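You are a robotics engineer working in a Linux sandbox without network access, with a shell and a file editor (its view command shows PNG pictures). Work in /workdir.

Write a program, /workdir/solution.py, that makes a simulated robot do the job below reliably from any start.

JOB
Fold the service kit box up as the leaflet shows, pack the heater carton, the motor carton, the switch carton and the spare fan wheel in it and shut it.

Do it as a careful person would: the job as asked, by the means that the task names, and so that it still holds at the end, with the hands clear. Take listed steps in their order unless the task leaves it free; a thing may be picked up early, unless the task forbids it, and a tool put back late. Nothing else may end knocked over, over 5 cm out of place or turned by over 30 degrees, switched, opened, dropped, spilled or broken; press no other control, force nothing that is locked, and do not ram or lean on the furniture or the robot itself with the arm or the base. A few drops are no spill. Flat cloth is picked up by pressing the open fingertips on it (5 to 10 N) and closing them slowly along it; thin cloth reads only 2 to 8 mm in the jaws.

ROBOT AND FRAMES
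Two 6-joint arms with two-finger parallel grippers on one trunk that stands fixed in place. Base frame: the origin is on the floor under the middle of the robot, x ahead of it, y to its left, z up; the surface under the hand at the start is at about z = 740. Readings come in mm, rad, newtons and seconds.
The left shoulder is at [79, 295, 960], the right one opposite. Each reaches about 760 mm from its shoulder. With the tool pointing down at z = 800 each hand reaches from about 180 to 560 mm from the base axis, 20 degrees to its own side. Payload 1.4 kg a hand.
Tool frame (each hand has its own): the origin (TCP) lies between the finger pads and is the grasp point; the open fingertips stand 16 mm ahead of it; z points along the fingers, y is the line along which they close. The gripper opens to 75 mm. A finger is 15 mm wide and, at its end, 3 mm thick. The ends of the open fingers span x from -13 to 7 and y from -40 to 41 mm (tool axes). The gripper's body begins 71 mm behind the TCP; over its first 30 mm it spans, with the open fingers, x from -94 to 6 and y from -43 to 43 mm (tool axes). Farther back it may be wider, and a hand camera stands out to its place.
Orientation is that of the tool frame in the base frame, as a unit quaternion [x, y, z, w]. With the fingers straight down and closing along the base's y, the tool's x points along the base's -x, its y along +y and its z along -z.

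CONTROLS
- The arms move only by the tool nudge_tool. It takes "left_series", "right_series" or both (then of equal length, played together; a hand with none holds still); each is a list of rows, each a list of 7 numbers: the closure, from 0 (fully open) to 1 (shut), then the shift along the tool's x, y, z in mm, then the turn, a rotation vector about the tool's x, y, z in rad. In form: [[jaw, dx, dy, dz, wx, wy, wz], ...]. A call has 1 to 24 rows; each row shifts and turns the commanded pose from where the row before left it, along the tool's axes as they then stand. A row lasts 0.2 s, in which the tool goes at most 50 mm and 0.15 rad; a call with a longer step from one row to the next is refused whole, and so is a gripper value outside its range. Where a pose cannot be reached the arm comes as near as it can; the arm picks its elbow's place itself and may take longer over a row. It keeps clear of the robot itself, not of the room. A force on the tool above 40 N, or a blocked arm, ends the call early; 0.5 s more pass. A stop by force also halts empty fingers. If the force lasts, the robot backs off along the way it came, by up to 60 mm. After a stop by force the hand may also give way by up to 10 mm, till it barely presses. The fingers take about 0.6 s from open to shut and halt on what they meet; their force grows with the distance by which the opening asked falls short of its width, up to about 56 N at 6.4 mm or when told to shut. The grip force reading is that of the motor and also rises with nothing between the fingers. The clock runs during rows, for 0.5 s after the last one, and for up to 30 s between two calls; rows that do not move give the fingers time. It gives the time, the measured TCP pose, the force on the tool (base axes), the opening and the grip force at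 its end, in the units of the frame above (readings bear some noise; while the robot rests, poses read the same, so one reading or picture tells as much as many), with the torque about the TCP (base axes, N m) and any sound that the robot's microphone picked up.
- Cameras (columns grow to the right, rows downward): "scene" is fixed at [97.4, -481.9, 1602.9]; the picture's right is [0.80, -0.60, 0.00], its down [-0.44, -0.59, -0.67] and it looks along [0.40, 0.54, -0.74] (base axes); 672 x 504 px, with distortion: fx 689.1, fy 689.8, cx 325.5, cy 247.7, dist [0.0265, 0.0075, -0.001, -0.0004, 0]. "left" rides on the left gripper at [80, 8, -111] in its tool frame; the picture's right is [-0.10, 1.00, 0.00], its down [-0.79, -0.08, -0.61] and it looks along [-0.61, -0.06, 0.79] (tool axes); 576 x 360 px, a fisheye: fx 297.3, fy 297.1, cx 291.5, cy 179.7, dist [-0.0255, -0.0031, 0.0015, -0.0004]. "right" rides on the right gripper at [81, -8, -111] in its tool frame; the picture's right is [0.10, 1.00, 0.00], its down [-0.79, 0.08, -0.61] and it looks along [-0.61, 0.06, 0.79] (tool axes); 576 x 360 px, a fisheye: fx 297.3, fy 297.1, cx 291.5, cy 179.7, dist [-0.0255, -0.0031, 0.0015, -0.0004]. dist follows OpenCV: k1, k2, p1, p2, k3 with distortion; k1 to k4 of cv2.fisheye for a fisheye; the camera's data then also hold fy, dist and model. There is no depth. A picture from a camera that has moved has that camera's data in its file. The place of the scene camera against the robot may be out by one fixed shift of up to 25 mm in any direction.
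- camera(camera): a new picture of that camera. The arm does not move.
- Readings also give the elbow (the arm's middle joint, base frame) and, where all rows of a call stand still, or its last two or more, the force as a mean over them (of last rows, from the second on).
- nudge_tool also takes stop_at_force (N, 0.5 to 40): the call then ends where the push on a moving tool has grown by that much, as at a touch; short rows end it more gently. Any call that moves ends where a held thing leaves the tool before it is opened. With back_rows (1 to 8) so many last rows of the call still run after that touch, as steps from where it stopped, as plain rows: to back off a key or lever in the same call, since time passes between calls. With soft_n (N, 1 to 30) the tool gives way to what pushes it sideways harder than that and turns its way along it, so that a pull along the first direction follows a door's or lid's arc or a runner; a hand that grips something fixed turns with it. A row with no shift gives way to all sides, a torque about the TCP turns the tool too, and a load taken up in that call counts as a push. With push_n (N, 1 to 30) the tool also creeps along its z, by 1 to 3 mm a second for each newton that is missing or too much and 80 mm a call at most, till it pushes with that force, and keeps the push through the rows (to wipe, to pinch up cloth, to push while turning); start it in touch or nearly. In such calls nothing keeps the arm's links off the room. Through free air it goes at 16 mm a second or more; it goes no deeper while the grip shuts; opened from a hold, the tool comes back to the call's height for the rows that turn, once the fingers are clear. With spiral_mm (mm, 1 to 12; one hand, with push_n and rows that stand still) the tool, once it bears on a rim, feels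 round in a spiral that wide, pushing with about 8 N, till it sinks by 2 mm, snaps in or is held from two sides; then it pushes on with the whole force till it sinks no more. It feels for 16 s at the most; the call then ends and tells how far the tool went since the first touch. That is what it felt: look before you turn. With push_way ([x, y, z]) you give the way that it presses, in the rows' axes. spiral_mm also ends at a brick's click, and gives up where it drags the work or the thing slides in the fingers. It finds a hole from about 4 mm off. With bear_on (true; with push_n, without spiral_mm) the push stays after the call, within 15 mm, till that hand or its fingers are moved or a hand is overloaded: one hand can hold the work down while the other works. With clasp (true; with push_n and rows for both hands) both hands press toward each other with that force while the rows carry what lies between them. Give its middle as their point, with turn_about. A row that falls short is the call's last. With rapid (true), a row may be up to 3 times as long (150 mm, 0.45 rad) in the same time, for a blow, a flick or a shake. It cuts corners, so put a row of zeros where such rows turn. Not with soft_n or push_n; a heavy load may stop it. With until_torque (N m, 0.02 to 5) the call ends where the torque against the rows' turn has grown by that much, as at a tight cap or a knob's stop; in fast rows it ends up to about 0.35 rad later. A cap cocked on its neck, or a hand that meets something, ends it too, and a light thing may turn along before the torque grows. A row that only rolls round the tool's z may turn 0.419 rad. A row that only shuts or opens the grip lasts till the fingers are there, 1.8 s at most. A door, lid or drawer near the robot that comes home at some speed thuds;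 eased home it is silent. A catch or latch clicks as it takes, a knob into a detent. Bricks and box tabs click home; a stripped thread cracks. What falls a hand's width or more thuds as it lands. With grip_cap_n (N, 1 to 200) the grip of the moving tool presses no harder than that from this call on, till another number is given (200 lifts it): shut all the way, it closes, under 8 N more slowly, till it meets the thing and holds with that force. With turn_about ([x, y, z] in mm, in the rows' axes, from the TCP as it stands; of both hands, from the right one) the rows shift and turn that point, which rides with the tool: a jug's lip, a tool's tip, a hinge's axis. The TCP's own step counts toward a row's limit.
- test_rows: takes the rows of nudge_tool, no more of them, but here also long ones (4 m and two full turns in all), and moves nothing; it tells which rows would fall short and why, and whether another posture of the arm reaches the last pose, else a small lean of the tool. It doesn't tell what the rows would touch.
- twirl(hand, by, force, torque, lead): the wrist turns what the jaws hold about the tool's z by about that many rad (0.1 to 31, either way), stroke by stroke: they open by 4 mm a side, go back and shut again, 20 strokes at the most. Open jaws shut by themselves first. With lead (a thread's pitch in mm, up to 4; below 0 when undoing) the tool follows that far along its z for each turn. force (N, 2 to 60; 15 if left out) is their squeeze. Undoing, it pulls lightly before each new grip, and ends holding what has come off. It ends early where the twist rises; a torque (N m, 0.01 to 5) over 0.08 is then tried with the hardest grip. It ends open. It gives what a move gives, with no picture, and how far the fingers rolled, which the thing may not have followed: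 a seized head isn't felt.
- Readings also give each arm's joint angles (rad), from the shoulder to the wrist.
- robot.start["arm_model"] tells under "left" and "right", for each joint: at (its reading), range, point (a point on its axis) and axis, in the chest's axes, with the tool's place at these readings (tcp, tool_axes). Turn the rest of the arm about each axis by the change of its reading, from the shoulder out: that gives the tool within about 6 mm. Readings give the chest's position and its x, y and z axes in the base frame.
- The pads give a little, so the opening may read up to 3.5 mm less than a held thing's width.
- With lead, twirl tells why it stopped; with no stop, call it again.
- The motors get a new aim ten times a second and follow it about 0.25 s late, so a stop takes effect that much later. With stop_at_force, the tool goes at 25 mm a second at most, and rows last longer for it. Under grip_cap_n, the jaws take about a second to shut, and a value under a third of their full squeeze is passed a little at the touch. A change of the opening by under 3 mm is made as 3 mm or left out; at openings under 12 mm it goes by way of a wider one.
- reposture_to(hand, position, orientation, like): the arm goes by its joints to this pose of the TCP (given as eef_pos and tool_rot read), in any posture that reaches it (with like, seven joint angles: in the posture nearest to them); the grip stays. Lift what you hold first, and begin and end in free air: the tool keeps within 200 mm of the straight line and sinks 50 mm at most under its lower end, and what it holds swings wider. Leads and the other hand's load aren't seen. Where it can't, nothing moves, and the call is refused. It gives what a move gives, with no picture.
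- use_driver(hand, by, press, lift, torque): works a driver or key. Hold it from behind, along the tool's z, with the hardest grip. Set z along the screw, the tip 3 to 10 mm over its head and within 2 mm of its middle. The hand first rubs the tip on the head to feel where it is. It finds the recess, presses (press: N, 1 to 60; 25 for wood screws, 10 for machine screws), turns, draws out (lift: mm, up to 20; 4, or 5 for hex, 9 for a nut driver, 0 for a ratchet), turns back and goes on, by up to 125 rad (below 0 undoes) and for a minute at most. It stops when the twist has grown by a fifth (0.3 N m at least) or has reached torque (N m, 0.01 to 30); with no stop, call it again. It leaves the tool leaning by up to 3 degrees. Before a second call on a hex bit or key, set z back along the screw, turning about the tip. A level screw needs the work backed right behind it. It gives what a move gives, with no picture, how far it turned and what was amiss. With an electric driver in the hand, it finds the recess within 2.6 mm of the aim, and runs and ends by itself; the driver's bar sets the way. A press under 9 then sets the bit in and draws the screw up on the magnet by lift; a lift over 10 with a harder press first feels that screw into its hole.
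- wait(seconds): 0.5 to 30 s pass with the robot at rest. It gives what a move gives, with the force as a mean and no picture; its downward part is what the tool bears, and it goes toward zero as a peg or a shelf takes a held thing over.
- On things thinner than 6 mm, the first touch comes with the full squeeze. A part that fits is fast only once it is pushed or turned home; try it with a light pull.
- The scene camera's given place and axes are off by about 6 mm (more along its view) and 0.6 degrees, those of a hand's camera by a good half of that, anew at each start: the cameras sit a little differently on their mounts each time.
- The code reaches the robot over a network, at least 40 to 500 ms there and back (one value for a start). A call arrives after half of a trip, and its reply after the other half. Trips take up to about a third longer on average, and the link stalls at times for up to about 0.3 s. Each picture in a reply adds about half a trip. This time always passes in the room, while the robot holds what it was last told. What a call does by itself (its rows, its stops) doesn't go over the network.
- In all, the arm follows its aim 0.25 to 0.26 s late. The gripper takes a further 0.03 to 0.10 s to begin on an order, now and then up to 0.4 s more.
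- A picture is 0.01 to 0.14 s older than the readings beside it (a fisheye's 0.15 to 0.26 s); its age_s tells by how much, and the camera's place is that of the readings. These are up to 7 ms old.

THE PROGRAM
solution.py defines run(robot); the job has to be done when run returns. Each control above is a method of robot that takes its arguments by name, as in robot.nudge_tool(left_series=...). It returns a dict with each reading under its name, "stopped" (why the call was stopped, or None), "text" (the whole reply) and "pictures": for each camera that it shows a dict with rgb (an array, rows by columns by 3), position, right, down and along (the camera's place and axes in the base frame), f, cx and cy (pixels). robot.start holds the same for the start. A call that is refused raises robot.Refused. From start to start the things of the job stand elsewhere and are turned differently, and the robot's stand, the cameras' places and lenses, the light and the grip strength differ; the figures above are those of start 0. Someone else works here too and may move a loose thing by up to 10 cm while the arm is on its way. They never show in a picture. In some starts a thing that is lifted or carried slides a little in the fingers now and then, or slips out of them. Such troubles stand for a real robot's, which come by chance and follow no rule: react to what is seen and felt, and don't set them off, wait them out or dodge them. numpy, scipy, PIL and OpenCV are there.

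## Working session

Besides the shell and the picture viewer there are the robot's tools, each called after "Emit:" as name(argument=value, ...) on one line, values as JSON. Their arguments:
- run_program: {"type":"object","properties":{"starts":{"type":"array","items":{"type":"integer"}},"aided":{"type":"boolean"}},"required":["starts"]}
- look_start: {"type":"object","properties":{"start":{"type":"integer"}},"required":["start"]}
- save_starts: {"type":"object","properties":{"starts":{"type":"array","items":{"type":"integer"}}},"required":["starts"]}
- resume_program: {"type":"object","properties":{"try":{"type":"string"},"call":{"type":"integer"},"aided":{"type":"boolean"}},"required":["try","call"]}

Start 0 reads:
time_s: 0.0
left_eef_pos: [326.5, 220.7, 978.3]
left_tool_rot: [0.0, 1.0, -0.003, -0.001]
left_force: [0.0, 0.5, 0.8]
left_ft_torque: [0.02, -0.02, 0.03]
left_opening: 75.0
left_finger_force: 0.1
left_joint angles: [0.246, 0.183, 0.0, 1.63, 1.326, 1.564, 0.246]
left_elbow: [126.0, 283.0, 1220.0]
right_eef_pos: [359.2, -486.1, 949.6]
right_tool_rot: [0.0, 1.0, -0.01, 0.004]
right_force: [1.0, -0.3, 0.1]
right_ft_torque: [0.03, 0.0, 0.01]
right_opening: 75.0
right_finger_force: 0.1
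right_joint angles: [-0.49, 0.449, 0.0, 1.393, 1.285, 1.585, -0.49]
right_elbow: [179.0, -363.0, 1198.0]
chest position: [-0.1, -0.0, 959.8]
chest axes: [[1.0, 0.0, 0.0], [0.0, 1.0, 0.0], [0.0, 0.0, 1.0]]
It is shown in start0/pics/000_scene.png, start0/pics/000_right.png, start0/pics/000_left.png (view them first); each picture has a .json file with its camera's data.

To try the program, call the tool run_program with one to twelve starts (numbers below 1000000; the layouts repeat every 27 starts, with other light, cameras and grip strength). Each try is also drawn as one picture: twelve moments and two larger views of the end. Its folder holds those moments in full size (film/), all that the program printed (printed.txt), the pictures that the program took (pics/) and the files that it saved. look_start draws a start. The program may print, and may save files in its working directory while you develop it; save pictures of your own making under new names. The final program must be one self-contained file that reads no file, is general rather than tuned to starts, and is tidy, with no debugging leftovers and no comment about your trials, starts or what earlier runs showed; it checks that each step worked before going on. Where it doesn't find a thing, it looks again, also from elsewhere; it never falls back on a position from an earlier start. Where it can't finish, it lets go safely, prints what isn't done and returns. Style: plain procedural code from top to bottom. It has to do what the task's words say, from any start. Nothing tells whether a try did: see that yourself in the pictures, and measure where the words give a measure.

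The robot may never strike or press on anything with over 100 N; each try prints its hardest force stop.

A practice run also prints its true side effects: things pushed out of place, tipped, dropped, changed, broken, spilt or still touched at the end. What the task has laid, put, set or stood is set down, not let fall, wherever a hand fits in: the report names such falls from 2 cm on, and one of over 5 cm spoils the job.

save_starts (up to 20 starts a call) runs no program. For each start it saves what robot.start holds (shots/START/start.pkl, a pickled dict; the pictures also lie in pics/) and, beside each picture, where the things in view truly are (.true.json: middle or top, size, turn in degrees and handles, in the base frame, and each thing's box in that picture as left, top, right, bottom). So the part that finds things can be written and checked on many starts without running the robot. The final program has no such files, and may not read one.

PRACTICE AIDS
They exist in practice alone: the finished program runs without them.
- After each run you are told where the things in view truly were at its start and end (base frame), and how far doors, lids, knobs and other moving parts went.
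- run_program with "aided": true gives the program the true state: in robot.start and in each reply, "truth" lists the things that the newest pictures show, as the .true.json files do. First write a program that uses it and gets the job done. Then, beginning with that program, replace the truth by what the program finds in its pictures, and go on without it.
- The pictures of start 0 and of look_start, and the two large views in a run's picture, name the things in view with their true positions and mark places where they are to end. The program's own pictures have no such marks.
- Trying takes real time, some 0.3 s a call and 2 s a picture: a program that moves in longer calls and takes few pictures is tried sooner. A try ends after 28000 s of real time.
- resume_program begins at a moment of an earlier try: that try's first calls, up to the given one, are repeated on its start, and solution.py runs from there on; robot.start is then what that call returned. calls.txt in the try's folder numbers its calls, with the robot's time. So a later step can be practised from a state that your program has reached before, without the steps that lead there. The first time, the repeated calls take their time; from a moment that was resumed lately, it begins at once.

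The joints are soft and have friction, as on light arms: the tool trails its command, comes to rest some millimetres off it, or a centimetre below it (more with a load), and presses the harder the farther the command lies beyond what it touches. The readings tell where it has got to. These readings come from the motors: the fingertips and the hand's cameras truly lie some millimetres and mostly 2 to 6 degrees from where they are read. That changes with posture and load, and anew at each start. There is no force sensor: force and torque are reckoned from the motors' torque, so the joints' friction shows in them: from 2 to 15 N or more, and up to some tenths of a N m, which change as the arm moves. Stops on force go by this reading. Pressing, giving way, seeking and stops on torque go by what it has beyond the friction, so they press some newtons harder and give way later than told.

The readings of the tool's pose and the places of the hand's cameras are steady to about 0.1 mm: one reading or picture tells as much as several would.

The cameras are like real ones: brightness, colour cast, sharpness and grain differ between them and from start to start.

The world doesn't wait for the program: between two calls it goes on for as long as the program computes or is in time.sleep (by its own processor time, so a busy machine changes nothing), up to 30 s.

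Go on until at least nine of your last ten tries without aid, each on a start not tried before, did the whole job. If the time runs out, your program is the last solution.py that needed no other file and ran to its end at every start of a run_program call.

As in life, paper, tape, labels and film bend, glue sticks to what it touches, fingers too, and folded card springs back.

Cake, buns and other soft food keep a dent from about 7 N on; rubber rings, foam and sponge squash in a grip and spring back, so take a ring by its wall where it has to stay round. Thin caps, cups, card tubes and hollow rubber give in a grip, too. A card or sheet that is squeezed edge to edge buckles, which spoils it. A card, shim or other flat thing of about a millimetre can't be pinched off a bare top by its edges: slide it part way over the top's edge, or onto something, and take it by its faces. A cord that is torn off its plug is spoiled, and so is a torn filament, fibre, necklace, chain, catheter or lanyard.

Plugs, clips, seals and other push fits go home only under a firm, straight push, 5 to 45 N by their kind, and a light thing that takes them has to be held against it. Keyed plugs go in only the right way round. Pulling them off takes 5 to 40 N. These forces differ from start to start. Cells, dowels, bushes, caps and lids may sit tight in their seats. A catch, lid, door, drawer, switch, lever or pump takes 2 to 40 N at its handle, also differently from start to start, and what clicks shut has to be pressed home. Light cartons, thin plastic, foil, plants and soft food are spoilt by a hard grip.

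```bash
cd /workdir; ls -laR . | head -50; cat start0/pics/*.json; nproc; free -g; python3 -V
```

```text
.:
total 16
drwxr-xr-x  4 agent agent 4096 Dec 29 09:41 .
drwxr-xr-x 22 root  root  4096 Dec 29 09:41 ..
drwxr-xr-x  2 agent agent 4096 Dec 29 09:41 pics
drwxr-xr-x  3 agent agent 4096 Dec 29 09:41 start0

./pics:
total 8
drwxr-xr-x 2 agent agent 4096 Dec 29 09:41 .
drwxr-xr-x 4 agent agent 4096 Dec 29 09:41 ..

./start0:
total 12
drwxr-xr-x 3 agent agent 4096 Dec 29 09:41 .
drwxr-xr-x 4 agent agent 4096 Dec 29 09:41 ..
drwxr-xr-x 2 agent agent 4096 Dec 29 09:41 pics

./start0/pics:
total 1024
drwxr-xr-x 2 agent agent   4096 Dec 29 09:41 .
drwxr-xr-x 3 agent agent   4096 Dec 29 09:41 ..
-rw-r--r-- 1 agent agent    276 Jan  1  1970 000_left.json
-rw-r--r-- 1 agent agent 281852 Jan  1  1970 000_left.png
-rw-r--r-- 1 agent agent    276 Jan  1  1970 000_right.json
-rw-r--r-- 1 agent agent 286040 Jan  1  1970 000_right.png
-rw-r--r-- 1 agent agent    273 Jan  1  1970 000_scene.json
-rw-r--r-- 1 agent agent 457605 Jan  1  1970 000_scene.png
{"position": [246.7, 229.6, 1089.2], "right": [0.0985, 0.9951, -0.0061], "down": [0.7892, -0.0744, 0.6097], "along": [0.6062, -0.0649, -0.7926], "f": 297.3, "cx": 291.5, "cy": 179.7, "fy": 297.1, "dist": [-0.0255, -0.0031, 0.0015, -0.0004], "model": "fisheye", "age_s": 0.168}{"position": [277.9, -491.3, 1060.8], "right": [-0.0961, 0.9952, -0.0189], "down": [0.7832, 0.0873, 0.6156], "along": [0.6143, 0.0443, -0.7879], "f": 297.3, "cx": 291.5, "cy": 179.7, "fy": 297.1, "dist": [-0.0255, -0.0031, 0.0015, -0.0004], "model": "fisheye", "age_s": 0.191}{"position": [97.4, -481.9, 1602.9], "right": [0.8029, -0.5961, 0.0], "down": [-0.441, -0.5939, -0.6729], "along": [0.4011, 0.5402, -0.7397], "f": 689.1, "cx": 325.5, "cy": 247.7, "fy": 689.8,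 "dist": [0.0265, 0.0075, -0.001, -0.0004, 0], "model": "radial", "age_s": 0.067}2
               total        used        free      shared  buff/cache   available
Mem:               3           0           3           0           0           3
Swap:              0           0           0
Python 3.13.15
```

View /workdir/start0/pics/000_scene.png

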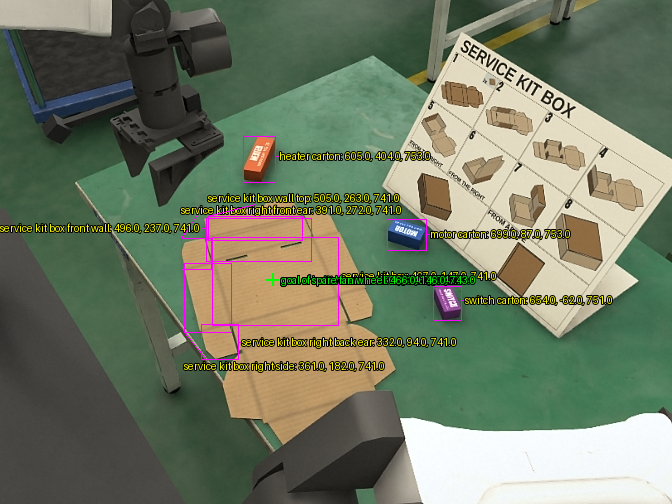

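View /workdir/start0/pics/000_right.png

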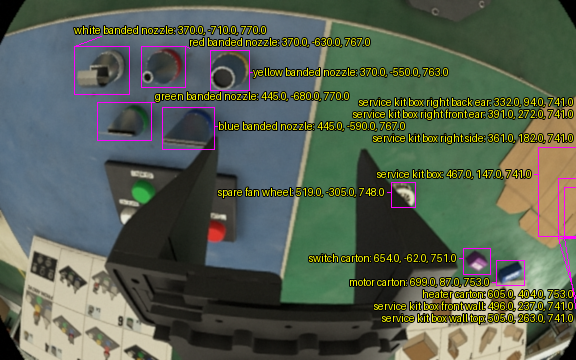

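View /workdir/start0/pics/000_left.png

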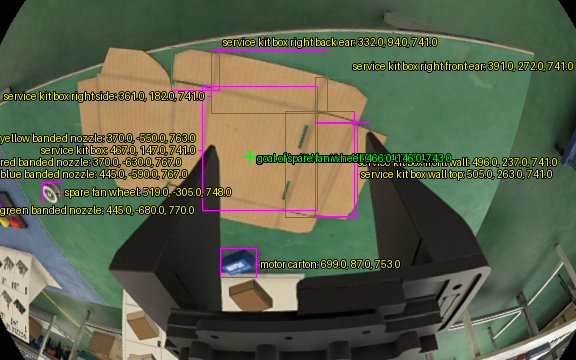

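Emit:
save_starts(starts=[0,1,2,3,4,5,6,7,8,9,10,11,12,13,14,15,16,17,18,19])

```text
shots/0: start.pkl, pics/000_scene.true.json, pics/000_right.true.json, pics/000_left.true.json
shots/1: start.pkl, pics/000_scene.true.json, pics/000_right.true.json, pics/000_left.true.json
shots/2: start.pkl, pics/000_scene.true.json, pics/000_right.true.json, pics/000_left.true.json
shots/3: start.pkl, pics/000_scene.true.json, pics/000_right.true.json, pics/000_left.true.json
shots/4: start.pkl, pics/000_scene.true.json, pics/000_right.true.json, pics/000_left.true.json
shots/5: start.pkl, pics/000_scene.true.json, pics/000_right.true.json, pics/000_left.true.json
shots/6: start.pkl, pics/000_scene.true.json, pics/000_right.true.json, pics/000_left.true.json
shots/7: start.pkl, pics/000_scene.true.json, pics/000_right.true.json, pics/000_left.true.json
shots/8: start.pkl, pics/000_scene.true.json, pics/000_right.true.json, pics/000_left.true.json
shots/9: start.pkl, pics/000_scene.true.json, pics/000_right.true.json, pics/000_left.true.json
shots/10: start.pkl, pics/000_scene.true.json, pics/000_right.true.json, pics/000_left.true.json
shots/11: start.pkl, pics/000_scene.true.json, pics/000_right.true.json, pics/000_left.true.json
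shots/12: start.pkl, pics/000_scene.true.json, pics/000_right.true.json, pics/000_left.true.json
shots/13: start.pkl, pics/000_scene.true.json, pics/000_right.true.json, pics/000_left.true.json
shots/14: start.pkl, pics/000_scene.true.json, pics/000_right.true.json, pics/000_left.true.json
shots/15: start.pkl, pics/000_scene.true.json, pics/000_right.true.json, pics/000_left.true.json
shots/16: start.pkl, pics/000_scene.true.json, pics/000_right.true.json, pics/000_left.true.json
shots/17: start.pkl, pics/000_scene.true.json, pics/000_right.true.json, pics/000_left.true.json
shots/18: start.pkl, pics/000_scene.true.json, pics/000_right.true.json, pics/000_left.true.json
shots/19: start.pkl, pics/000_scene.true.json, pics/000_right.true.json, pics/000_left.true.json
```

Emit:
save_starts(starts=[20,21,22,23,24,25,26])

```text
shots/20: start.pkl, pics/000_scene.true.json, pics/000_right.true.json, pics/000_left.true.json
shots/21: start.pkl, pics/000_scene.true.json, pics/000_right.true.json, pics/000_left.true.json
shots/22: start.pkl, pics/000_scene.true.json, pics/000_right.true.json, pics/000_left.true.json
shots/23: start.pkl, pics/000_scene.true.json, pics/000_right.true.json, pics/000_left.true.json
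shots/24: start.pkl, pics/000_scene.true.json, pics/000_right.true.json, pics/000_left.true.json
shots/25: start.pkl, pics/000_scene.true.json, pics/000_right.true.json, pics/000_left.true.json
shots/26: start.pkl, pics/000_scene.true.json, pics/000_right.true.json, pics/000_left.true.json
```

```bash
cd /workdir; ls shots/0 shots/0/pics; cat shots/0/pics/000_scene.true.json; echo; cat shots/0/pics/000_right.true.json; echo;  cat shots/0/pics/000_left.true.json; python3 -c "
import pickle
d=pickle.load(open('shots/0/start.pkl','rb'))
for k,v in d.items():
    if k=='pictures':
        for c,p in v.items(): print(c,{a:(b if a!='rgb' else b.shape) for a,b in p.items()})
    else: print(k,':',v)
"; pip list 2>/dev/null
```

```text
shots/0:
pics
start.pkl

shots/0/pics:
000_left.json
000_left.png
000_left.true.json
000_right.json
000_right.png
000_right.true.json
000_scene.json
000_scene.png
000_scene.true.json
{"time_s": 0.0, "things": [{"name": "service kit box", "centre": [467.0, 147.0, 741.0], "size": [173.0, 138.0, 3.0], "yaw": 162.0, "tilt": 0, "foot_top_z": [740.0, 743.0], "box": [212, 237, 338, 325]}, {"name": "heater carton", "centre": [605.0, 404.0, 753.0], "size": [100.0, 34.0, 26.0], "yaw": 41.0, "tilt": 0, "foot_top_z": [740.0, 766.0], "box": [243, 136, 275, 182]}, {"name": "service kit box inside", "top": [466.0, 146.0, 743.0], "size": [146.0, 101.0], "yaw": 162.0}, {"name": "motor carton", "centre": [699.0, 87.0, 753.0], "size": [58.0, 32.0, 26.0], "yaw": 119.0, "tilt": 0, "foot_top_z": [740.0, 766.0], "box": [387, 219, 426, 250]}, {"name": "switch carton", "centre": [654.0, -62.0, 751.0], "size": [48.0, 28.0, 22.0], "yaw": -114.0, "tilt": 0, "foot_top_z": [740.0, 762.0], "box": [433, 286, 461, 320]}, {"name": "spare fan wheel", "centre": [519.0, -305.0, 748.0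], "size": [42.0, 42.0, 16.0], "yaw": -149.0, "tilt": 0, "foot_top_z": [740.0, 756.0]}, {"name": "yellow banded nozzle", "centre": [370.0, -550.0, 763.0], "size": [40.0, 39.0, 46.0], "yaw": -90.0, "tilt": 0, "foot_top_z": [740.0, 786.0]}, {"name": "blue banded nozzle", "centre": [445.0, -590.0, 767.0], "size": [54.0, 40.0, 54.0], "yaw": -90.0, "tilt": 0, "foot_top_z": [740.0, 794.0]}, {"name": "red banded nozzle", "centre": [370.0, -630.0, 767.0], "size": [40.0, 39.0, 54.0], "yaw": -90.0, "tilt": 0, "foot_top_z": [740.0, 794.0]}, {"name": "service kit box right side", "centre": [361.0, 182.0, 741.0], "moves": "turns", "axis": [0.31, 0.95, 0.0], "pivot": [385.0, 175.0, 741.0], "now": 0.0, "shut_open": [90.0, 0.0], "box": [184, 263, 231, 332]}, {"name": "service kit box right front ear", "centre": [391.0, 272.0, 741.0], "handles": [[402.0, 293.0, 741.0]], "moves": "turns", "axis": [0.95, -0.31, 0.0], "pivot": [381.0, 245.0, 741.0], "now": -0.0, "shut_open": [90.0, 0.0], "box": [181, 238, 211, 269]}, {"name": "service kit box right back ear", "centre": [332.0, 94.0, 741.0], "handles": [[330.0, 72.0, 741.0]], "moves": "turns", "axis": [-0.95, 0.31, 0.0], "pivot": [340.0, 120.0, 741.0], "now": 0.0, "shut_open": [90.0, 0.0], "box": [201, 324, 238, 359]}, {"name": "green banded nozzle", "centre": [445.0, -680.0, 770.0], "size": [52.0, 40.0, 60.0], "yaw": -90.0, "tilt": 0, "foot_top_z": [740.0, 800.0]}, {"name": "service kit box front wall", "centre": [496.0, 237.0, 741.0], "moves": "turns", "axis": [0.95, -0.31, 0.0], "pivot": [489.0, 213.0, 741.0], "now": -0.0, "shut_open": [90.0, 0.0], "box": [206, 218, 311, 261]}, {"name": "white banded nozzle", "centre": [370.0, -710.0, 770.0], "size": [40.0, 40.0, 60.0], "yaw": -90.0, "tilt": 0, "foot_top_z": [740.0, 800.0]}, {"name": "service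 kit box wall top", "centre": [505.0, 263.0, 741.0], "moves": "turns", "axis": [0.95, -0.31, 0.0], "pivot": [504.0, 260.0, 741.0], "now": -0.0, "shut_open": [90.0, 0.0], "box": [208, 216, 302, 240]}]}
{"time_s": 0.0, "things": [{"name": "service kit box", "centre": [467.0, 147.0, 741.0], "size": [173.0, 138.0, 3.0], "yaw": 162.0, "tilt": 0, "foot_top_z": [740.0, 743.0], "box": [538, 147, 600, 236]}, {"name": "heater carton", "centre": [605.0, 404.0, 753.0], "size": [100.0, 34.0, 26.0], "yaw": 41.0, "tilt": 0, "foot_top_z": [740.0, 766.0], "box": [577, 227, 596, 260]}, {"name": "service kit box inside", "top": [466.0, 146.0, 743.0], "size": [146.0, 101.0], "yaw": 162.0}, {"name": "motor carton", "centre": [699.0, 87.0, 753.0], "size": [58.0, 32.0, 26.0], "yaw": 119.0, "tilt": 0, "foot_top_z": [740.0, 766.0], "box": [496, 260, 524, 285]}, {"name": "switch carton", "centre": [654.0, -62.0, 751.0], "size": [48.0, 28.0, 22.0], "yaw": -114.0, "tilt": 0, "foot_top_z": [740.0, 762.0], "box": [463, 248, 490, 274]}, {"name": "spare fan wheel", "centre": [519.0, -305.0, 748.0], "size": [42.0, 42.0, 16.0], "yaw": -149.0, "tilt": 0, "foot_top_z": [740.0, 756.0], "box": [391, 182, 415, 207]}, {"name": "yellow banded nozzle", "centre": [370.0, -550.0, 763.0], "size": [40.0, 39.0, 46.0], "yaw": -90.0, "tilt": 0, "foot_top_z": [740.0, 786.0], "box": [210, 50, 249, 90]}, {"name": "blue banded nozzle", "centre": [445.0, -590.0, 767.0], "size": [54.0, 40.0, 54.0], "yaw": -90.0, "tilt": 0, "foot_top_z": [740.0, 794.0], "box": [162, 107, 214, 149]}, {"name": "red banded nozzle", "centre": [370.0, -630.0, 767.0], "size": [40.0, 39.0, 54.0], "yaw": -90.0, "tilt": 0, "foot_top_z": [740.0, 794.0], "box": [141, 46, 185, 87]}, {"name": "service kit box right side", "centre": [361.0, 182.0, 741.0],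 "moves": "turns", "axis": [0.31, 0.95, 0.0], "pivot": [385.0, 175.0, 741.0], "now": 0.0, "shut_open": [90.0, 0.0], "box": [587, 132, 612, 178]}, {"name": "service kit box right front ear", "centre": [391.0, 272.0, 741.0], "handles": [[402.0, 293.0, 741.0]], "moves": "turns", "axis": [0.95, -0.31, 0.0], "pivot": [381.0, 245.0, 741.0], "now": -0.0, "shut_open": [90.0, 0.0], "box": [601, 162, 613, 186]}, {"name": "service kit box right back ear", "centre": [332.0, 94.0, 741.0], "handles": [[330.0, 72.0, 741.0]], "moves": "turns", "axis": [-0.95, 0.31, 0.0], "pivot": [340.0, 120.0, 741.0], "now": 0.0, "shut_open": [90.0, 0.0], "box": [581, 123, 601, 154]}, {"name": "green banded nozzle", "centre": [445.0, -680.0, 770.0], "size": [52.0, 40.0, 60.0], "yaw": -90.0, "tilt": 0, "foot_top_z": [740.0, 800.0], "box": [97, 102, 151, 140]}, {"name": "service kit box front wall", "centre": [496.0, 237.0, 741.0], "moves": "turns", "axis": [0.95, -0.31, 0.0], "pivot": [489.0, 213.0, 741.0], "now": -0.0, "shut_open": [90.0, 0.0], "box": [558, 178, 604, 238]}, {"name": "white banded nozzle", "centre": [370.0, -710.0, 770.0], "size": [40.0, 40.0, 60.0], "yaw": -90.0, "tilt": 0, "foot_top_z": [740.0, 800.0], "box": [74, 46, 129, 94]}, {"name": "service kit box wall top", "centre": [505.0, 263.0, 741.0], "moves": "turns", "axis": [0.95, -0.31, 0.0], "pivot": [504.0, 260.0, 741.0], "now": -0.0, "shut_open": [90.0, 0.0], "box": [564, 187, 604, 237]}]}
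{"time_s": 0.0, "things": [{"name": "service kit box", "centre": [467.0, 147.0, 741.0], "size": [173.0, 138.0, 3.0], "yaw": 162.0, "tilt": 0, "foot_top_z": [740.0, 743.0], "box": [202, 86, 317, 210]}, {"name": "heater carton", "centre": [605.0, 404.0, 753.0], "size": [100.0, 34.0, 26.0], "yaw": 41.0, "tilt": 0, "foot_top_z": [740.0, 766.0]}, {"name": "service kit box inside", "top": [466.0, 146.0, 743.0], "size": [146.0, 101.0], "yaw": 162.0}, {"name": "motor carton", "centre": [699.0, 87.0, 753.0], "size": [58.0, 32.0, 26.0], "yaw": 119.0, "tilt": 0, "foot_top_z": [740.0, 766.0], "box": [220, 248, 256, 277]}, {"name": "switch carton", "centre": [654.0, -62.0, 751.0], "size": [48.0, 28.0, 22.0], "yaw": -114.0, "tilt": 0, "foot_top_z": [740.0, 762.0]}, {"name": "spare fan wheel", "centre": [519.0, -305.0, 748.0], "size": [42.0, 42.0, 16.0], "yaw": -149.0, "tilt": 0, "foot_top_z": [740.0, 756.0], "box": [42, 182, 61, 203]}, {"name": "yellow banded nozzle", "centre": [370.0, -550.0, 763.0], "size": [40.0, 39.0, 46.0], "yaw": -90.0, "tilt": 0, "foot_top_z": [740.0, 786.0], "box": [-33, 134, -14, 159]}, {"name": "blue banded nozzle", "centre": [445.0, -590.0, 767.0], "size": [54.0, 40.0, 54.0], "yaw": -90.0, "tilt": 0, "foot_top_z": [740.0, 794.0], "box": [-28, 162, -9, 184]}, {"name": "red banded nozzle", "centre": [370.0, -630.0, 767.0], "size": [40.0, 39.0, 54.0], "yaw": -90.0, "tilt": 0, "foot_top_z": [740.0, 794.0], "box": [-33, 140, -28, 157]}, {"name": "service kit box right side", "centre": [361.0, 182.0, 741.0], "moves": "turns", "axis": [0.31, 0.95, 0.0], "pivot": [385.0, 175.0, 741.0], "now": 0.0, "shut_open": [90.0, 0.0], "box": [211, 50, 327, 113]}, {"name": "service kit box right front ear", "centre": [391.0, 272.0, 741.0], "handles": [[402.0, 293.0, 741.0]], "moves":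 "turns", "axis": [0.95, -0.31, 0.0], "pivot": [381.0, 245.0, 741.0], "now": -0.0, "shut_open": [90.0, 0.0], "box": [315, 77, 369, 122]}, {"name": "service kit box right back ear", "centre": [332.0, 94.0, 741.0], "handles": [[330.0, 72.0, 741.0]], "moves": "turns", "axis": [-0.95, 0.31, 0.0], "pivot": [340.0, 120.0, 741.0], "now": 0.0, "shut_open": [90.0, 0.0], "box": [171, 47, 219, 90]}, {"name": "green banded nozzle", "centre": [445.0, -680.0, 770.0], "size": [52.0, 40.0, 60.0], "yaw": -90.0, "tilt": 0, "foot_top_z": [740.0, 800.0], "box": [-34, 165, -22, 182]}, {"name": "service kit box front wall", "centre": [496.0, 237.0, 741.0], "moves": "turns", "axis": [0.95, -0.31, 0.0], "pivot": [489.0, 213.0, 741.0], "now": -0.0, "shut_open": [90.0, 0.0], "box": [285, 111, 354, 217]}, {"name": "white banded nozzle", "centre": [370.0, -710.0, 770.0], "size": [40.0, 40.0, 60.0], "yaw": -90.0, "tilt": 0, "foot_top_z": [740.0, 800.0]}, {"name": "service kit box wall top", "centre": [505.0, 263.0, 741.0], "moves": "turns", "axis": [0.95, -0.31, 0.0], "pivot": [504.0, 260.0, 741.0], "now": -0.0, "shut_open": [90.0, 0.0], "box": [315, 123, 357, 216]}]}stopped : None
text : time_s: 0.0
left_eef_pos: [326.5, 220.7, 978.3]
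left_tool_rot: [0.0, 1.0, -0.003, -0.001]
left_force: [0.0, 0.5, 0.8]
left_ft_torque: [0.02, -0.02, 0.03]
left_opening: 75.0
left_finger_force: 0.1
left_joint angles: [0.246, 0.183, 0.0, 1.63, 1.326, 1.564, 0.246]
left_elbow: [126.0, 283.0, 1220.0]
right_eef_pos: [359.2, -486.1, 949.6]
right_tool_rot: [0.0, 1.0, -0.01, 0.004]
right_force: [1.0, -0.3, 0.1]
right_ft_torque: [0.03, 0.0, 0.01]
right_opening: 75.0
right_finger_force: 0.1
right_joint angles: [-0.49, 0.449, 0.0, 1.393, 1.285, 1.585, -0.49]
right_elbow: [179.0, -363.0, 1198.0]
chest position: [-0.1, -0.0, 959.8]
chest axes: [[1.0, 0.0, 0.0], [0.0, 1.0, 0.0], [0.0, 0.0, 1.0]]
time_s : 0.0
left_eef_pos : [326.5, 220.7, 978.3]
left_tool_rot : [0.0, 1.0, -0.003, -0.001]
left_force : [0.0, 0.5, 0.8]
left_ft_torque : [0.02, -0.02, 0.03]
left_opening : 75.0
left_finger_force : 0.1
left_joint angles : [0.246, 0.183, 0.0, 1.63, 1.326, 1.564, 0.246]
left_elbow : [126.0, 283.0, 1220.0]
right_eef_pos : [359.2, -486.1, 949.6]
right_tool_rot : [0.0, 1.0, -0.01, 0.004]
right_force : [1.0, -0.3, 0.1]
right_ft_torque : [0.03, 0.0, 0.01]
right_opening : 75.0
right_finger_force : 0.1
right_joint angles : [-0.49, 0.449, 0.0, 1.393, 1.285, 1.585, -0.49]
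right_elbow : [179.0, -363.0, 1198.0]
chest position : [-0.1, -0.0, 959.8]
chest axes : [[1.0, 0.0, 0.0], [0.0, 1.0, 0.0], [0.0, 0.0, 1.0]]
scene {'position': array([  97.4, -481.9, 1602.9]), 'right': array([ 0.8029, -0.5961,  0.    ]), 'down': array([-0.441 , -0.5939, -0.6729]), 'along': array([ 0.4011,  0.5402, -0.7397]), 'f': 689.1, 'cx': 325.5, 'cy': 247.7, 'fy': 689.8, 'dist': array([ 0.0265,  0.0075, -0.001 , -0.0004,  0.    ]), 'model': 'radial', 'age_s': 0.067, 'rgb': (504, 672, 3)}
right {'position': array([ 277.9, -491.3, 1060.8]), 'right': array([-0.0961,  0.9952, -0.0189]), 'down': array([0.7832, 0.0873, 0.6156]), 'along': array([ 0.6143,  0.0443, -0.7879]), 'f': 297.3, 'cx': 291.5, 'cy': 179.7, 'fy': 297.1, 'dist': array([-0.0255, -0.0031,  0.0015, -0.0004]), 'model': 'fisheye', 'age_s': 0.191, 'rgb': (360, 576, 3)}
left {'position': array([ 246.7,  229.6, 1089.2]), 'right': array([ 0.0985,  0.9951, -0.0061]), 'down': array([ 0.7892, -0.0744,  0.6097]), 'along': array([ 0.6062, -0.0649, -0.7926]), 'f': 297.3, 'cx': 291.5, 'cy': 179.7, 'fy': 297.1, 'dist': array([-0.0255, -0.0031,  0.0015, -0.0004]), 'model': 'fisheye', 'age_s': 0.168, 'rgb': (360, 576, 3)}
arm_model : {'left': {'at': [0.24592, 0.18378, 0.0, 1.63101, 1.32732, 1.56364, 0.24574], 'range': [[-2.58309, 3.01942], [-1.53589, 2.05949], [0.0, 0.0], [0.03491, 3.05433], [-1.53589, 1.53589], [0.03491, 3.10669], [-2.05949, 2.05949]], 'point': [[60.0, 300.0, -40.9], [79.4, 295.1, 0.0], [79.4, 295.1, 0.0], [126.2, 283.4, 259.6], [370.9, 222.0, 258.6], [409.1, 212.4, 184.6], [370.7, 221.8, 149.3]], 'axis': [[0.0, 0.0, -1.0], [0.2434, 0.9699, 0.0], [0.0, 0.0, 0.0], [0.2434, 0.9699, 0.0], [0.2434, 0.9699, 0.0], [0.9699, -0.2434, -0.0005], [0.0022, 0.0068, 1.0]], 'slides': [False, False, False, False, False, False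, False], 'tcp': [326.4, 220.9, 18.4], 'tool_axes': [[-1.0, 0.0001, 0.0022], [0.0001, 1.0, -0.0068], [-0.0022, -0.0068, -1.0]]}, 'right': {'at': [-0.49096, 0.44855, 0.0, 1.3926, 1.28439, 1.58424, -0.49061], 'range': [[-2.58309, 3.01942], [-1.53589, 2.05949], [0.0, 0.0], [0.03491, 3.05433], [-1.53589, 1.53589], [0.03491, 3.10669], [-2.05949, 2.05949]], 'point': [[60.0, -300.0, -40.9], [77.6, -309.4, 0.0], [77.6, -309.4, 0.0], [178.6, -363.4, 237.9], [400.9, -482.3, 230.3], [436.8, -501.5, 156.9], [402.3, -483.5, 121.0]], 'axis': [[0.0, 0.0, 1.0], [0.4715, 0.8819, 0.0], [0.0, 0.0, 0.0], [0.4715, 0.8819, 0.0], [0.4715, 0.8819, 0.0], [-0.8818, 0.4714, -0.0161], [0.0078, -0.0194, -0.9998]], 'slides': [False, False, False, False, False, False, False], 'tcp': [359.3, -486.1, -10.3], 'tool_axes': [[-1.0, 0.0004, -0.0079], [0.0005, 0.9998, -0.0194], [0.0078, -0.0194, -0.9998]]}}
```

View /workdir/shots/0/pics/000_scene.png

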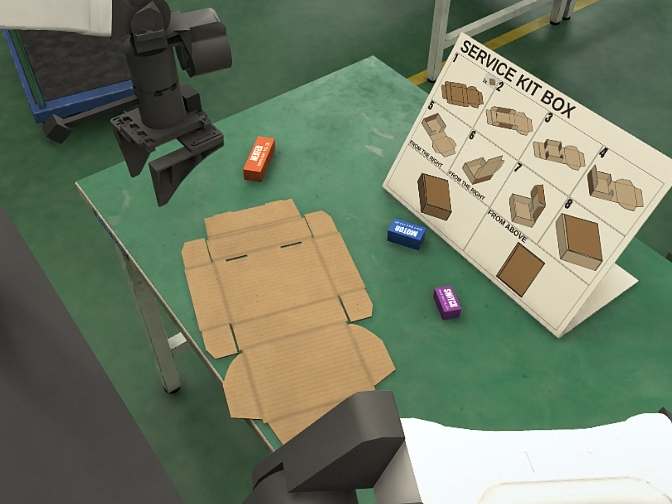

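```bash
cd /workdir; mkdir -p v; python3 -c "
from PIL import Image
import numpy as np
for k in range(3):
    W=Image.new('RGB',(672*3,504*3))
    for i in range(9):
        W.paste(Image.open(f'shots/{k*9+i}/pics/000_scene.png'),(672*(i%3),504*(i//3)))
    W.save(f'v/sc{k}.png')
im=Image.open('shots/0/pics/000_scene.png').crop((380,20,672,345)).resize((292*5,325*5),Image.LANCZOS); im.save('v/leaf.png')
"
python3 -c "
import json,pickle
for s in range(27):
    T={}
    for c in ['scene','left','right']:
        for t in json.load(open(f'shots/{s}/pics/000_{c}.true.json'))['things']: T[t['name']]=t
    d=pickle.load(open(f'shots/{s}/start.pkl','rb'))
    o=f'{s:2d} '
    for n in ['service kit box','heater carton','motor carton','switch carton','spare fan wheel']:
        t=T.get(n)
        o+= f\"{n[:6]} {[int(x) for x in t['centre']]} {int(t['yaw'])} | \" if t else n[:6]+' -- | '
    print(o)
    print('     ',[ (T[n]['size'] if n in T else None) for n in ['service kit box','service kit box inside','heater carton','motor carton','switch carton','spare fan wheel']], d['left_eef_pos'],d['right_eef_pos'],d['pictures']['scene']['position'], d['chest position'])
    print('     ',[n.replace('service kit box ','') for n in T if 'nozzle' not in n and n not in ['service kit box','heater carton','motor carton','switch carton','spare fan wheel']])
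"
```

```text
 0 servic [467, 147, 741] 162 | heater [605, 404, 753] 41 | motor  [699, 87, 753] 119 | switch [654, -62, 751] -114 | spare  [519, -305, 748] -149 | 
      [[173.0, 138.0, 3.0], [146.0, 101.0], [100.0, 34.0, 26.0], [58.0, 32.0, 26.0], [48.0, 28.0, 22.0], [42.0, 42.0, 16.0]] [326.5, 220.7, 978.3] [359.2, -486.1, 949.6] [  97.4 -481.9 1602.9] [-0.1, -0.0, 959.8]
      ['inside', 'right side', 'right front ear', 'right back ear', 'front wall', 'wall top']
 1 servic [511, 88, 741] 179 | heater [481, 478, 753] 80 | motor  [572, 407, 753] -8 | switch [534, -333, 751] 137 | spare  [454, -291, 748] 149 | 
      [[173.0, 138.0, 3.0], [146.0, 101.0], [100.0, 34.0, 26.0], [58.0, 32.0, 26.0], [48.0, 28.0, 22.0], [42.0, 42.0, 16.0]] [352.3, 178.4, 951.3] [355.7, -482.2, 950.5] [ 164.9 -483.3 1644.2] [-0.0, 0.0, 960.0]
      ['inside', 'right front ear', 'right side', 'front wall', 'wall top', 'inner wall', 'right back ear']
 2 servic [456, -67, 741] -170 | heater [696, 70, 753] -30 | motor  [268, 73, 753] 128 | switch [260, -146, 751] -55 | spare  [301, -318, 748] -27 | 
      [[173.0, 138.0, 3.0], [146.0, 101.0], [100.0, 34.0, 26.0], [58.0, 32.0, 26.0], [48.0, 28.0, 22.0], [42.0, 42.0, 16.0]] [266.4, 73.7, 1006.0] [313.4, -239.0, 999.9] [ 196.2  511.7 1463.7] [-0.0, -0.1, 960.0]
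      ['inside', 'right lid wing', 'right back ear', 'right front ear', 'right side', 'lid', 'inner wall', 'back wall', 'wall top', 'front wall', 'lid flap']
 3 servic [475, -21, 741] -168 | heater [529, 262, 753] 134 | motor  [389, 259, 753] 144 | switch [357, -325, 751] -134 | spare  [568, -410, 748] 53 | 
      [[173.0, 138.0, 3.0], [146.0, 101.0], [100.0, 34.0, 26.0], [58.0, 32.0, 26.0], [48.0, 28.0, 22.0], [42.0, 42.0, 16.0]] [264.9, 70.4, 988.9] [300.4, -146.3, 979.5] [ 478.   669.3 1503.8] [0.0, -0.1, 960.0]
      ['inside', 'right back ear', 'right front ear', 'right side', 'right lid wing', 'inner wall', 'wall top', 'back wall', 'front wall', 'lid', 'lid flap']
 4 servic [454, 202, 741] -157 | heater [342, 440, 753] -126 | motor  [687, 346, 753] 70 | switch [424, -135, 751] -19 | spare  [657, -297, 748] 80 | 
      [[173.0, 138.0, 3.0], [146.0, 101.0], [100.0, 34.0, 26.0], [58.0, 32.0, 26.0], [48.0, 28.0, 22.0], [42.0, 42.0, 16.0]] [317.4, 235.3, 950.7] [297.2, -403.9, 948.5] [ 177.4 -502.5 1595. ] [-0.1, -0.1, 960.0]
      ['inside', 'right front ear', 'right side', 'front wall', 'wall top', 'inner wall', 'right back ear', 'back wall']
 5 servic [423, 6, 741] 172 | heater [442, 275, 753] 2 | motor  [692, 149, 753] -20 | switch [465, -357, 751] -180 | spare  [513, -282, 748] -163 | 
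      [[173.0, 138.0, 3.0], [146.0, 101.0], [100.0, 34.0, 26.0], [58.0, 32.0, 26.0], [48.0, 28.0, 22.0], [42.0, 42.0, 16.0]] [261.4, 76.8, 999.7] [302.7, -138.1, 1019.6] [ 277.6 -504.5 1586.5] [0.1, 0.1, 959.8]
      ['inside', 'right side', 'right front ear', 'right lid wing', 'right back ear', 'lid', 'back wall', 'front wall', 'wall top', 'lid flap', 'inner wall']
 6 servic [533, -31, 741] 151 | heater [529, 322, 753] 145 | motor  [349, 339, 753] -160 | switch [574, -357, 751] -2 | spare  [625, -237, 748] -135 | 
      [[173.0, 138.0, 3.0], [146.0, 101.0], [100.0, 34.0, 26.0], [58.0, 32.0, 26.0], [48.0, 28.0, 22.0], [42.0, 42.0, 16.0]] [312.1, 120.6, 952.5] [356.8, -171.9, 951.8] [ 327.8 -670.8 1503.8] [0.2, 0.1, 960.2]
      ['inside', 'right lid wing', 'lid', 'lid flap', 'right back ear', 'back wall', 'right side', 'right front ear', 'left lid wing', 'left back ear', 'front wall']
 7 servic [468, 103, 741] -165 | heater [442, 449, 753] -112 | motor  [761, 452, 753] -88 | switch [412, -212, 751] -134 | spare  [377, -316, 748] 142 | 
      [[173.0, 138.0, 3.0], [146.0, 101.0], [100.0, 34.0, 26.0], [58.0, 32.0, 26.0], [48.0, 28.0, 22.0], [42.0, 42.0, 16.0]] [279.1, 575.8, 952.5] [325.5, -72.8, 951.1] [ 132.5 -918.7 1717.6] [0.1, 0.1, 959.9]
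      ['inside', 'right back ear', 'right lid wing', 'right side', 'back wall', 'lid', 'lid flap', 'right front ear', 'left lid wing', 'front wall', 'left back ear']
 8 servic [424, 187, 741] 26 | heater [595, 535, 753] -94 | motor  [645, 148, 753] -15 | switch [486, -315, 751] 115 | spare  [346, -251, 748] 64 | 
      [[173.0, 138.0, 3.0], [146.0, 101.0], [100.0, 34.0, 26.0], [58.0, 32.0, 26.0], [48.0, 28.0, 22.0], [42.0, 42.0, 16.0]] [355.5, 270.3, 950.8] [268.8, -44.4, 999.5] [-272.2 1085.  2116.5] [0.2, 0.1, 960.0]
      ['inside', 'back wall', 'lid', 'left back ear', 'left lid wing', 'right back ear', 'left side', 'right lid wing', 'lid flap', 'right side', 'front wall']
 9 servic [484, -34, 741] -152 | heater [422, 252, 753] -146 | motor  [713, 84, 753] 162 | switch [432, -364, 751] 141 | spare  [401, -283, 748] -90 | 
      [[173.0, 138.0, 3.0], [146.0, 101.0], [100.0, 34.0, 26.0], [58.0, 32.0, 26.0], [48.0, 28.0, 22.0], [42.0, 42.0, 16.0]] [266.2, 65.2, 980.1] [295.0, -156.6, 1016.0] [ 328.4  636.3 1371.5] [-0.0, -0.0, 960.0]
      ['inside', 'right front ear', 'inner wall', 'wall top', 'front wall', 'right side', 'right back ear', 'right lid wing', 'left front ear', 'back wall', 'lid']
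10 servic [454, -14, 741] -33 | heater [425, 335, 753] -28 | motor  [245, 333, 753] 87 | switch [271, -198, 751] 157 | spare  [480, -258, 748] -17 | 
      [[173.0, 138.0, 3.0], [146.0, 101.0], [100.0, 34.0, 26.0], [58.0, 32.0, 26.0], [48.0, 28.0, 22.0], [42.0, 42.0, 16.0]] [360.5, 161.3, 951.6] [309.6, -122.7, 951.7] [-435.6  842.7 2074.7] [0.1, 0.0, 959.9]
      ['inside', 'inner wall', 'left back ear', 'wall top', 'left front ear', 'front wall', 'left lid wing', 'left side', 'back wall', 'right front ear', 'lid']
11 servic [476, 96, 741] -149 | heater [379, 539, 753] -112 | motor  [506, 407, 753] 155 | switch [343, -269, 751] 163 | spare  [380, -144, 748] 146 | 
      [[173.0, 138.0, 3.0], [146.0, 101.0], [100.0, 34.0, 26.0], [58.0, 32.0, 26.0], [48.0, 28.0, 22.0], [42.0, 42.0, 16.0]] [256.3, 589.5, 952.2] [269.2, -40.5, 951.9] [ 222.  -392.8 1627. ] [0.0, 0.1, 960.1]
      ['inside', 'right side', 'right back ear', 'right front ear', 'right lid wing', 'back wall', 'front wall', 'wall top', 'inner wall', 'lid', 'lid flap']
12 servic [515, -73, 741] 38 | heater [657, 289, 753] 54 | motor  [633, 182, 753] -94 | switch [472, -325, 751] 164 | spare  [390, -333, 748] -94 | 
      [[173.0, 138.0, 3.0], [146.0, 101.0], [100.0, 34.0, 26.0], [58.0, 32.0, 26.0], [48.0, 28.0, 22.0], [42.0, 42.0, 16.0]] [277.2, 438.7, 984.6] [294.1, -157.9, 999.6] [ 222.8 -679.9 1416.4] [0.1, 0.1, 959.8]
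      ['inside', 'left back ear', 'left side', 'left lid wing', 'left front ear', 'back wall', 'lid', 'front wall', 'lid flap', 'wall top', 'inner wall']
13 servic [434, 150, 741] 177 | heater [377, 499, 753] -176 | motor  [574, 391, 753] -86 | switch [313, -214, 751] -41 | spare  [586, -106, 748] 8 | 
      [[173.0, 138.0, 3.0], [146.0, 101.0], [100.0, 34.0, 26.0], [58.0, 32.0, 26.0], [48.0, 28.0, 22.0], [42.0, 42.0, 16.0]] [346.3, 279.7, 951.4] [271.3, -21.4, 952.0] [ 358.3 -401.1 1562.4] [-0.1, 0.1, 959.7]
      ['inside', 'right front ear', 'right lid wing', 'wall top', 'inner wall', 'front wall', 'right back ear', 'right side', 'lid', 'lid flap', 'back wall']
14 servic [480, 86, 741] -173 | heater [370, 356, 753] -175 | motor  [560, 330, 753] -53 | switch [300, -122, 751] -45 | spare  [638, -204, 748] 2 | 
      [[173.0, 138.0, 3.0], [146.0, 101.0], [100.0, 34.0, 26.0], [58.0, 32.0, 26.0], [48.0, 28.0, 22.0], [42.0, 42.0, 16.0]] [290.8, 166.5, 995.1] [271.6, -35.0, 952.1] [ 267.5  573.3 1517.4] [-0.1, -0.1, 960.0]
      ['inside', 'right back ear', 'right lid wing', 'right front ear', 'right side', 'back wall', 'front wall', 'wall top', 'lid', 'inner wall', 'lid flap']
15 servic [455, -31, 741] 157 | heater [677, 142, 753] -161 | motor  [319, 290, 753] -105 | switch [545, -570, 751] -120 | spare  [292, -404, 748] -169 | 
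      [[173.0, 138.0, 3.0], [146.0, 101.0], [100.0, 34.0, 26.0], [58.0, 32.0, 26.0], [48.0, 28.0, 22.0], [42.0, 42.0, 16.0]] [321.4, 94.1, 951.6] [363.8, -234.9, 951.4] [  -89.2 -1037.7  1737.5] [-0.1, -0.1, 960.0]
      ['inside', 'lid', 'lid flap', 'right front ear', 'right side', 'right lid wing', 'left lid wing', 'back wall', 'right back ear', 'left back ear', 'front wall']
16 servic [496, 13, 741] 10 | heater [593, 374, 753] 65 | motor  [462, 330, 753] 46 | switch [407, -293, 751] -152 | spare  [555, -395, 748] -97 | 
      [[173.0, 138.0, 3.0], [146.0, 101.0], [100.0, 34.0, 26.0], [58.0, 32.0, 26.0], [48.0, 28.0, 22.0], [42.0, 42.0, 16.0]] [260.7, 471.6, 951.7] [298.9, -149.5, 1001.0] [   -8.  -1200.6  1941.3] [-0.1, 0.0, 959.9]
      ['inside', 'left front ear', 'left side', 'wall top', 'inner wall', 'front wall', 'lid flap', 'left back ear', 'left lid wing', 'back wall', 'lid']
17 servic [402, 181, 741] 8 | heater [611, 357, 753] -172 | motor  [478, 480, 753] 19 | switch [533, -162, 751] 16 | spare  [307, -187, 748] 47 | 
      [[173.0, 138.0, 3.0], [146.0, 101.0], [100.0, 34.0, 26.0], [58.0, 32.0, 26.0], [48.0, 28.0, 22.0], [42.0, 42.0, 16.0]] [333.8, 314.5, 952.7] [273.1, 4.1, 952.1] [-603.2 1593.7 2103.8] [0.1, -0.0, 960.0]
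      ['inside', 'lid', 'left lid wing', 'back wall', 'left front ear', 'left back ear', 'lid flap', 'inner wall', 'wall top', 'left side', 'right lid wing']
18 servic [337, 145, 741] 139 | heater [315, 459, 753] -169 | motor  [564, 453, 753] 35 | switch [408, -160, 751] -38 | spare  [532, -163, 748] 121 | 
      [[173.0, 138.0, 3.0], [146.0, 101.0], [100.0, 34.0, 26.0], [58.0, 32.0, 26.0], [48.0, 28.0, 22.0], [42.0, 42.0, 16.0]] [280.4, 278.6, 975.0] [272.3, -12.4, 951.7] [ 299.5  883.8 1312.5] [0.1, -0.0, 959.9]
      ['inside', 'left lid wing', 'lid', 'left back ear', 'back wall', 'right front ear', 'lid flap', 'right side', 'right lid wing', 'left side', 'front wall']
19 servic [365, -55, 741] -177 | heater [357, 214, 753] -95 | motor  [585, -88, 753] 95 | switch [570, -512, 751] 172 | spare  [539, -348, 748] -37 | 
      [[173.0, 138.0, 3.0], [146.0, 101.0], [100.0, 34.0, 26.0], [58.0, 32.0, 26.0], [48.0, 28.0, 22.0], [42.0, 42.0, 16.0]] [270.6, 45.4, 951.0] [254.7, -593.6, 952.7] [ 291.9  577.1 1375.5] [0.1, -0.1, 959.9]
      ['inside', 'right front ear', 'front wall', 'wall top', 'inner wall', 'right side', 'right back ear', 'left front ear']
20 servic [490, 21, 741] -8 | heater [511, 430, 753] 3 | motor  [337, 398, 753] -62 | switch [294, -43, 751] 53 | spare  [549, -240, 748] 71 | 
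      [[173.0, 138.0, 3.0], [146.0, 101.0], [100.0, 34.0, 26.0], [58.0, 32.0, 26.0], [48.0, 28.0, 22.0], [42.0, 42.0, 16.0]] [314.2, 240.8, 951.3] [268.2, -53.2, 951.6] [ -59.4 1087.2 2128.2] [-0.2, -0.1, 960.1]
      ['inside', 'left front ear', 'left lid wing', 'left back ear', 'left side', 'lid', 'front wall', 'wall top', 'inner wall', 'lid flap', 'back wall']
21 servic [422, 133, 741] -158 | heater [424, 477, 753] 109 | motor  [576, 374, 753] 105 | switch [602, -188, 751] 72 | spare  [644, 131, 748] -22 | 
      [[173.0, 138.0, 3.0], [146.0, 101.0], [100.0, 34.0, 26.0], [58.0, 32.0, 26.0], [48.0, 28.0, 22.0], [42.0, 42.0, 16.0]] [304.2, 250.1, 976.2] [271.8, -27.6, 951.3] [ 296.9  886.3 1338.8] [0.0, -0.1, 959.9]
      ['inside', 'right back ear', 'inner wall', 'right lid wing', 'wall top', 'right front ear', 'right side', 'front wall', 'back wall', 'left front ear', 'lid']
22 servic [442, -182, 741] -14 | heater [449, 270, 753] -89 | motor  [654, 211, 753] -115 | switch [509, -365, 751] 104 | spare  [591, -410, 748] -56 | 
      [[173.0, 138.0, 3.0], [146.0, 101.0], [100.0, 34.0, 26.0], [58.0, 32.0, 26.0], [48.0, 28.0, 22.0], [42.0, 42.0, 16.0]] [265.7, 68.0, 981.2] [220.2, -508.2, 1012.6] [ 388.  -871.9 1363.6] [0.1, -0.1, 959.9]
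      ['inside', 'left lid wing', 'left back ear', 'lid', 'left side', 'lid flap', 'back wall', 'inner wall', 'left front ear']
23 servic [440, 39, 741] -20 | heater [471, 377, 753] 165 | motor  [614, 411, 753] 65 | switch [407, -181, 751] -27 | spare  [444, -367, 748] 85 | 
      [[173.0, 138.0, 3.0], [146.0, 101.0], [100.0, 34.0, 26.0], [58.0, 32.0, 26.0], [48.0, 28.0, 22.0], [42.0, 42.0, 16.0]] [301.2, 555.8, 951.7] [323.2, -77.8, 951.2] [  80.4  -30.7 1815. ] [0.1, 0.1, 959.9]
      ['inside', 'left front ear', 'inner wall', 'wall top', 'front wall', 'left side', 'right front ear', 'right side', 'left back ear', 'back wall', 'right back ear']
24 servic [506, 156, 741] -177 | heater [287, 259, 753] 127 | motor  [503, 417, 753] 134 | switch [625, -267, 751] -132 | spare  [354, -341, 748] -115 | 
      [[173.0, 138.0, 3.0], [146.0, 101.0], [100.0, 34.0, 26.0], [58.0, 32.0, 26.0], [48.0, 28.0, 22.0], [42.0, 42.0, 16.0]] [285.0, 174.6, 1016.9] [315.1, -108.7, 951.9] [ -18.1  921.7 1720.8] [-0.1, -0.0, 959.9]
      ['inside', 'right lid wing', 'right back ear', 'lid flap', 'right side', 'right front ear', 'lid', 'back wall', 'front wall', 'wall top', 'inner wall']
25 servic [519, 36, 741] 114 | heater [375, 425, 753] 74 | motor  [588, 378, 753] 171 | switch [598, -238, 751] 86 | spare  [324, -224, 748] -99 | 
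      [[173.0, 138.0, 3.0], [146.0, 101.0], [100.0, 34.0, 26.0], [58.0, 32.0, 26.0], [48.0, 28.0, 22.0], [42.0, 42.0, 16.0]] [326.7, 216.2, 953.2] [325.9, -74.4, 951.0] [ 203.  -687.3 1885.3] [-0.1, -0.0, 960.0]
      ['inside', 'lid', 'lid flap', 'left lid wing', 'right lid wing', 'back wall', 'right back ear', 'left back ear', 'right side', 'right front ear', 'left side']
26 servic [411, 146, 741] -173 | heater [345, 362, 753] -177 | motor  [616, 331, 753] -78 | switch [382, -192, 751] -148 | spare  [296, -179, 748] 173 | 
      [[173.0, 138.0, 3.0], [146.0, 101.0], [100.0, 34.0, 26.0], [58.0, 32.0, 26.0], [48.0, 28.0, 22.0], [42.0, 42.0, 16.0]] [212.9, 508.1, 1012.7] [270.6, -27.4, 950.8] [  82.  -866.3 1607.1] [0.0, 0.0, 960.0]
      ['inside', 'right lid wing', 'right back ear', 'right side', 'lid', 'back wall', 'lid flap', 'right front ear', 'left lid wing', 'left back ear', 'front wall']
```

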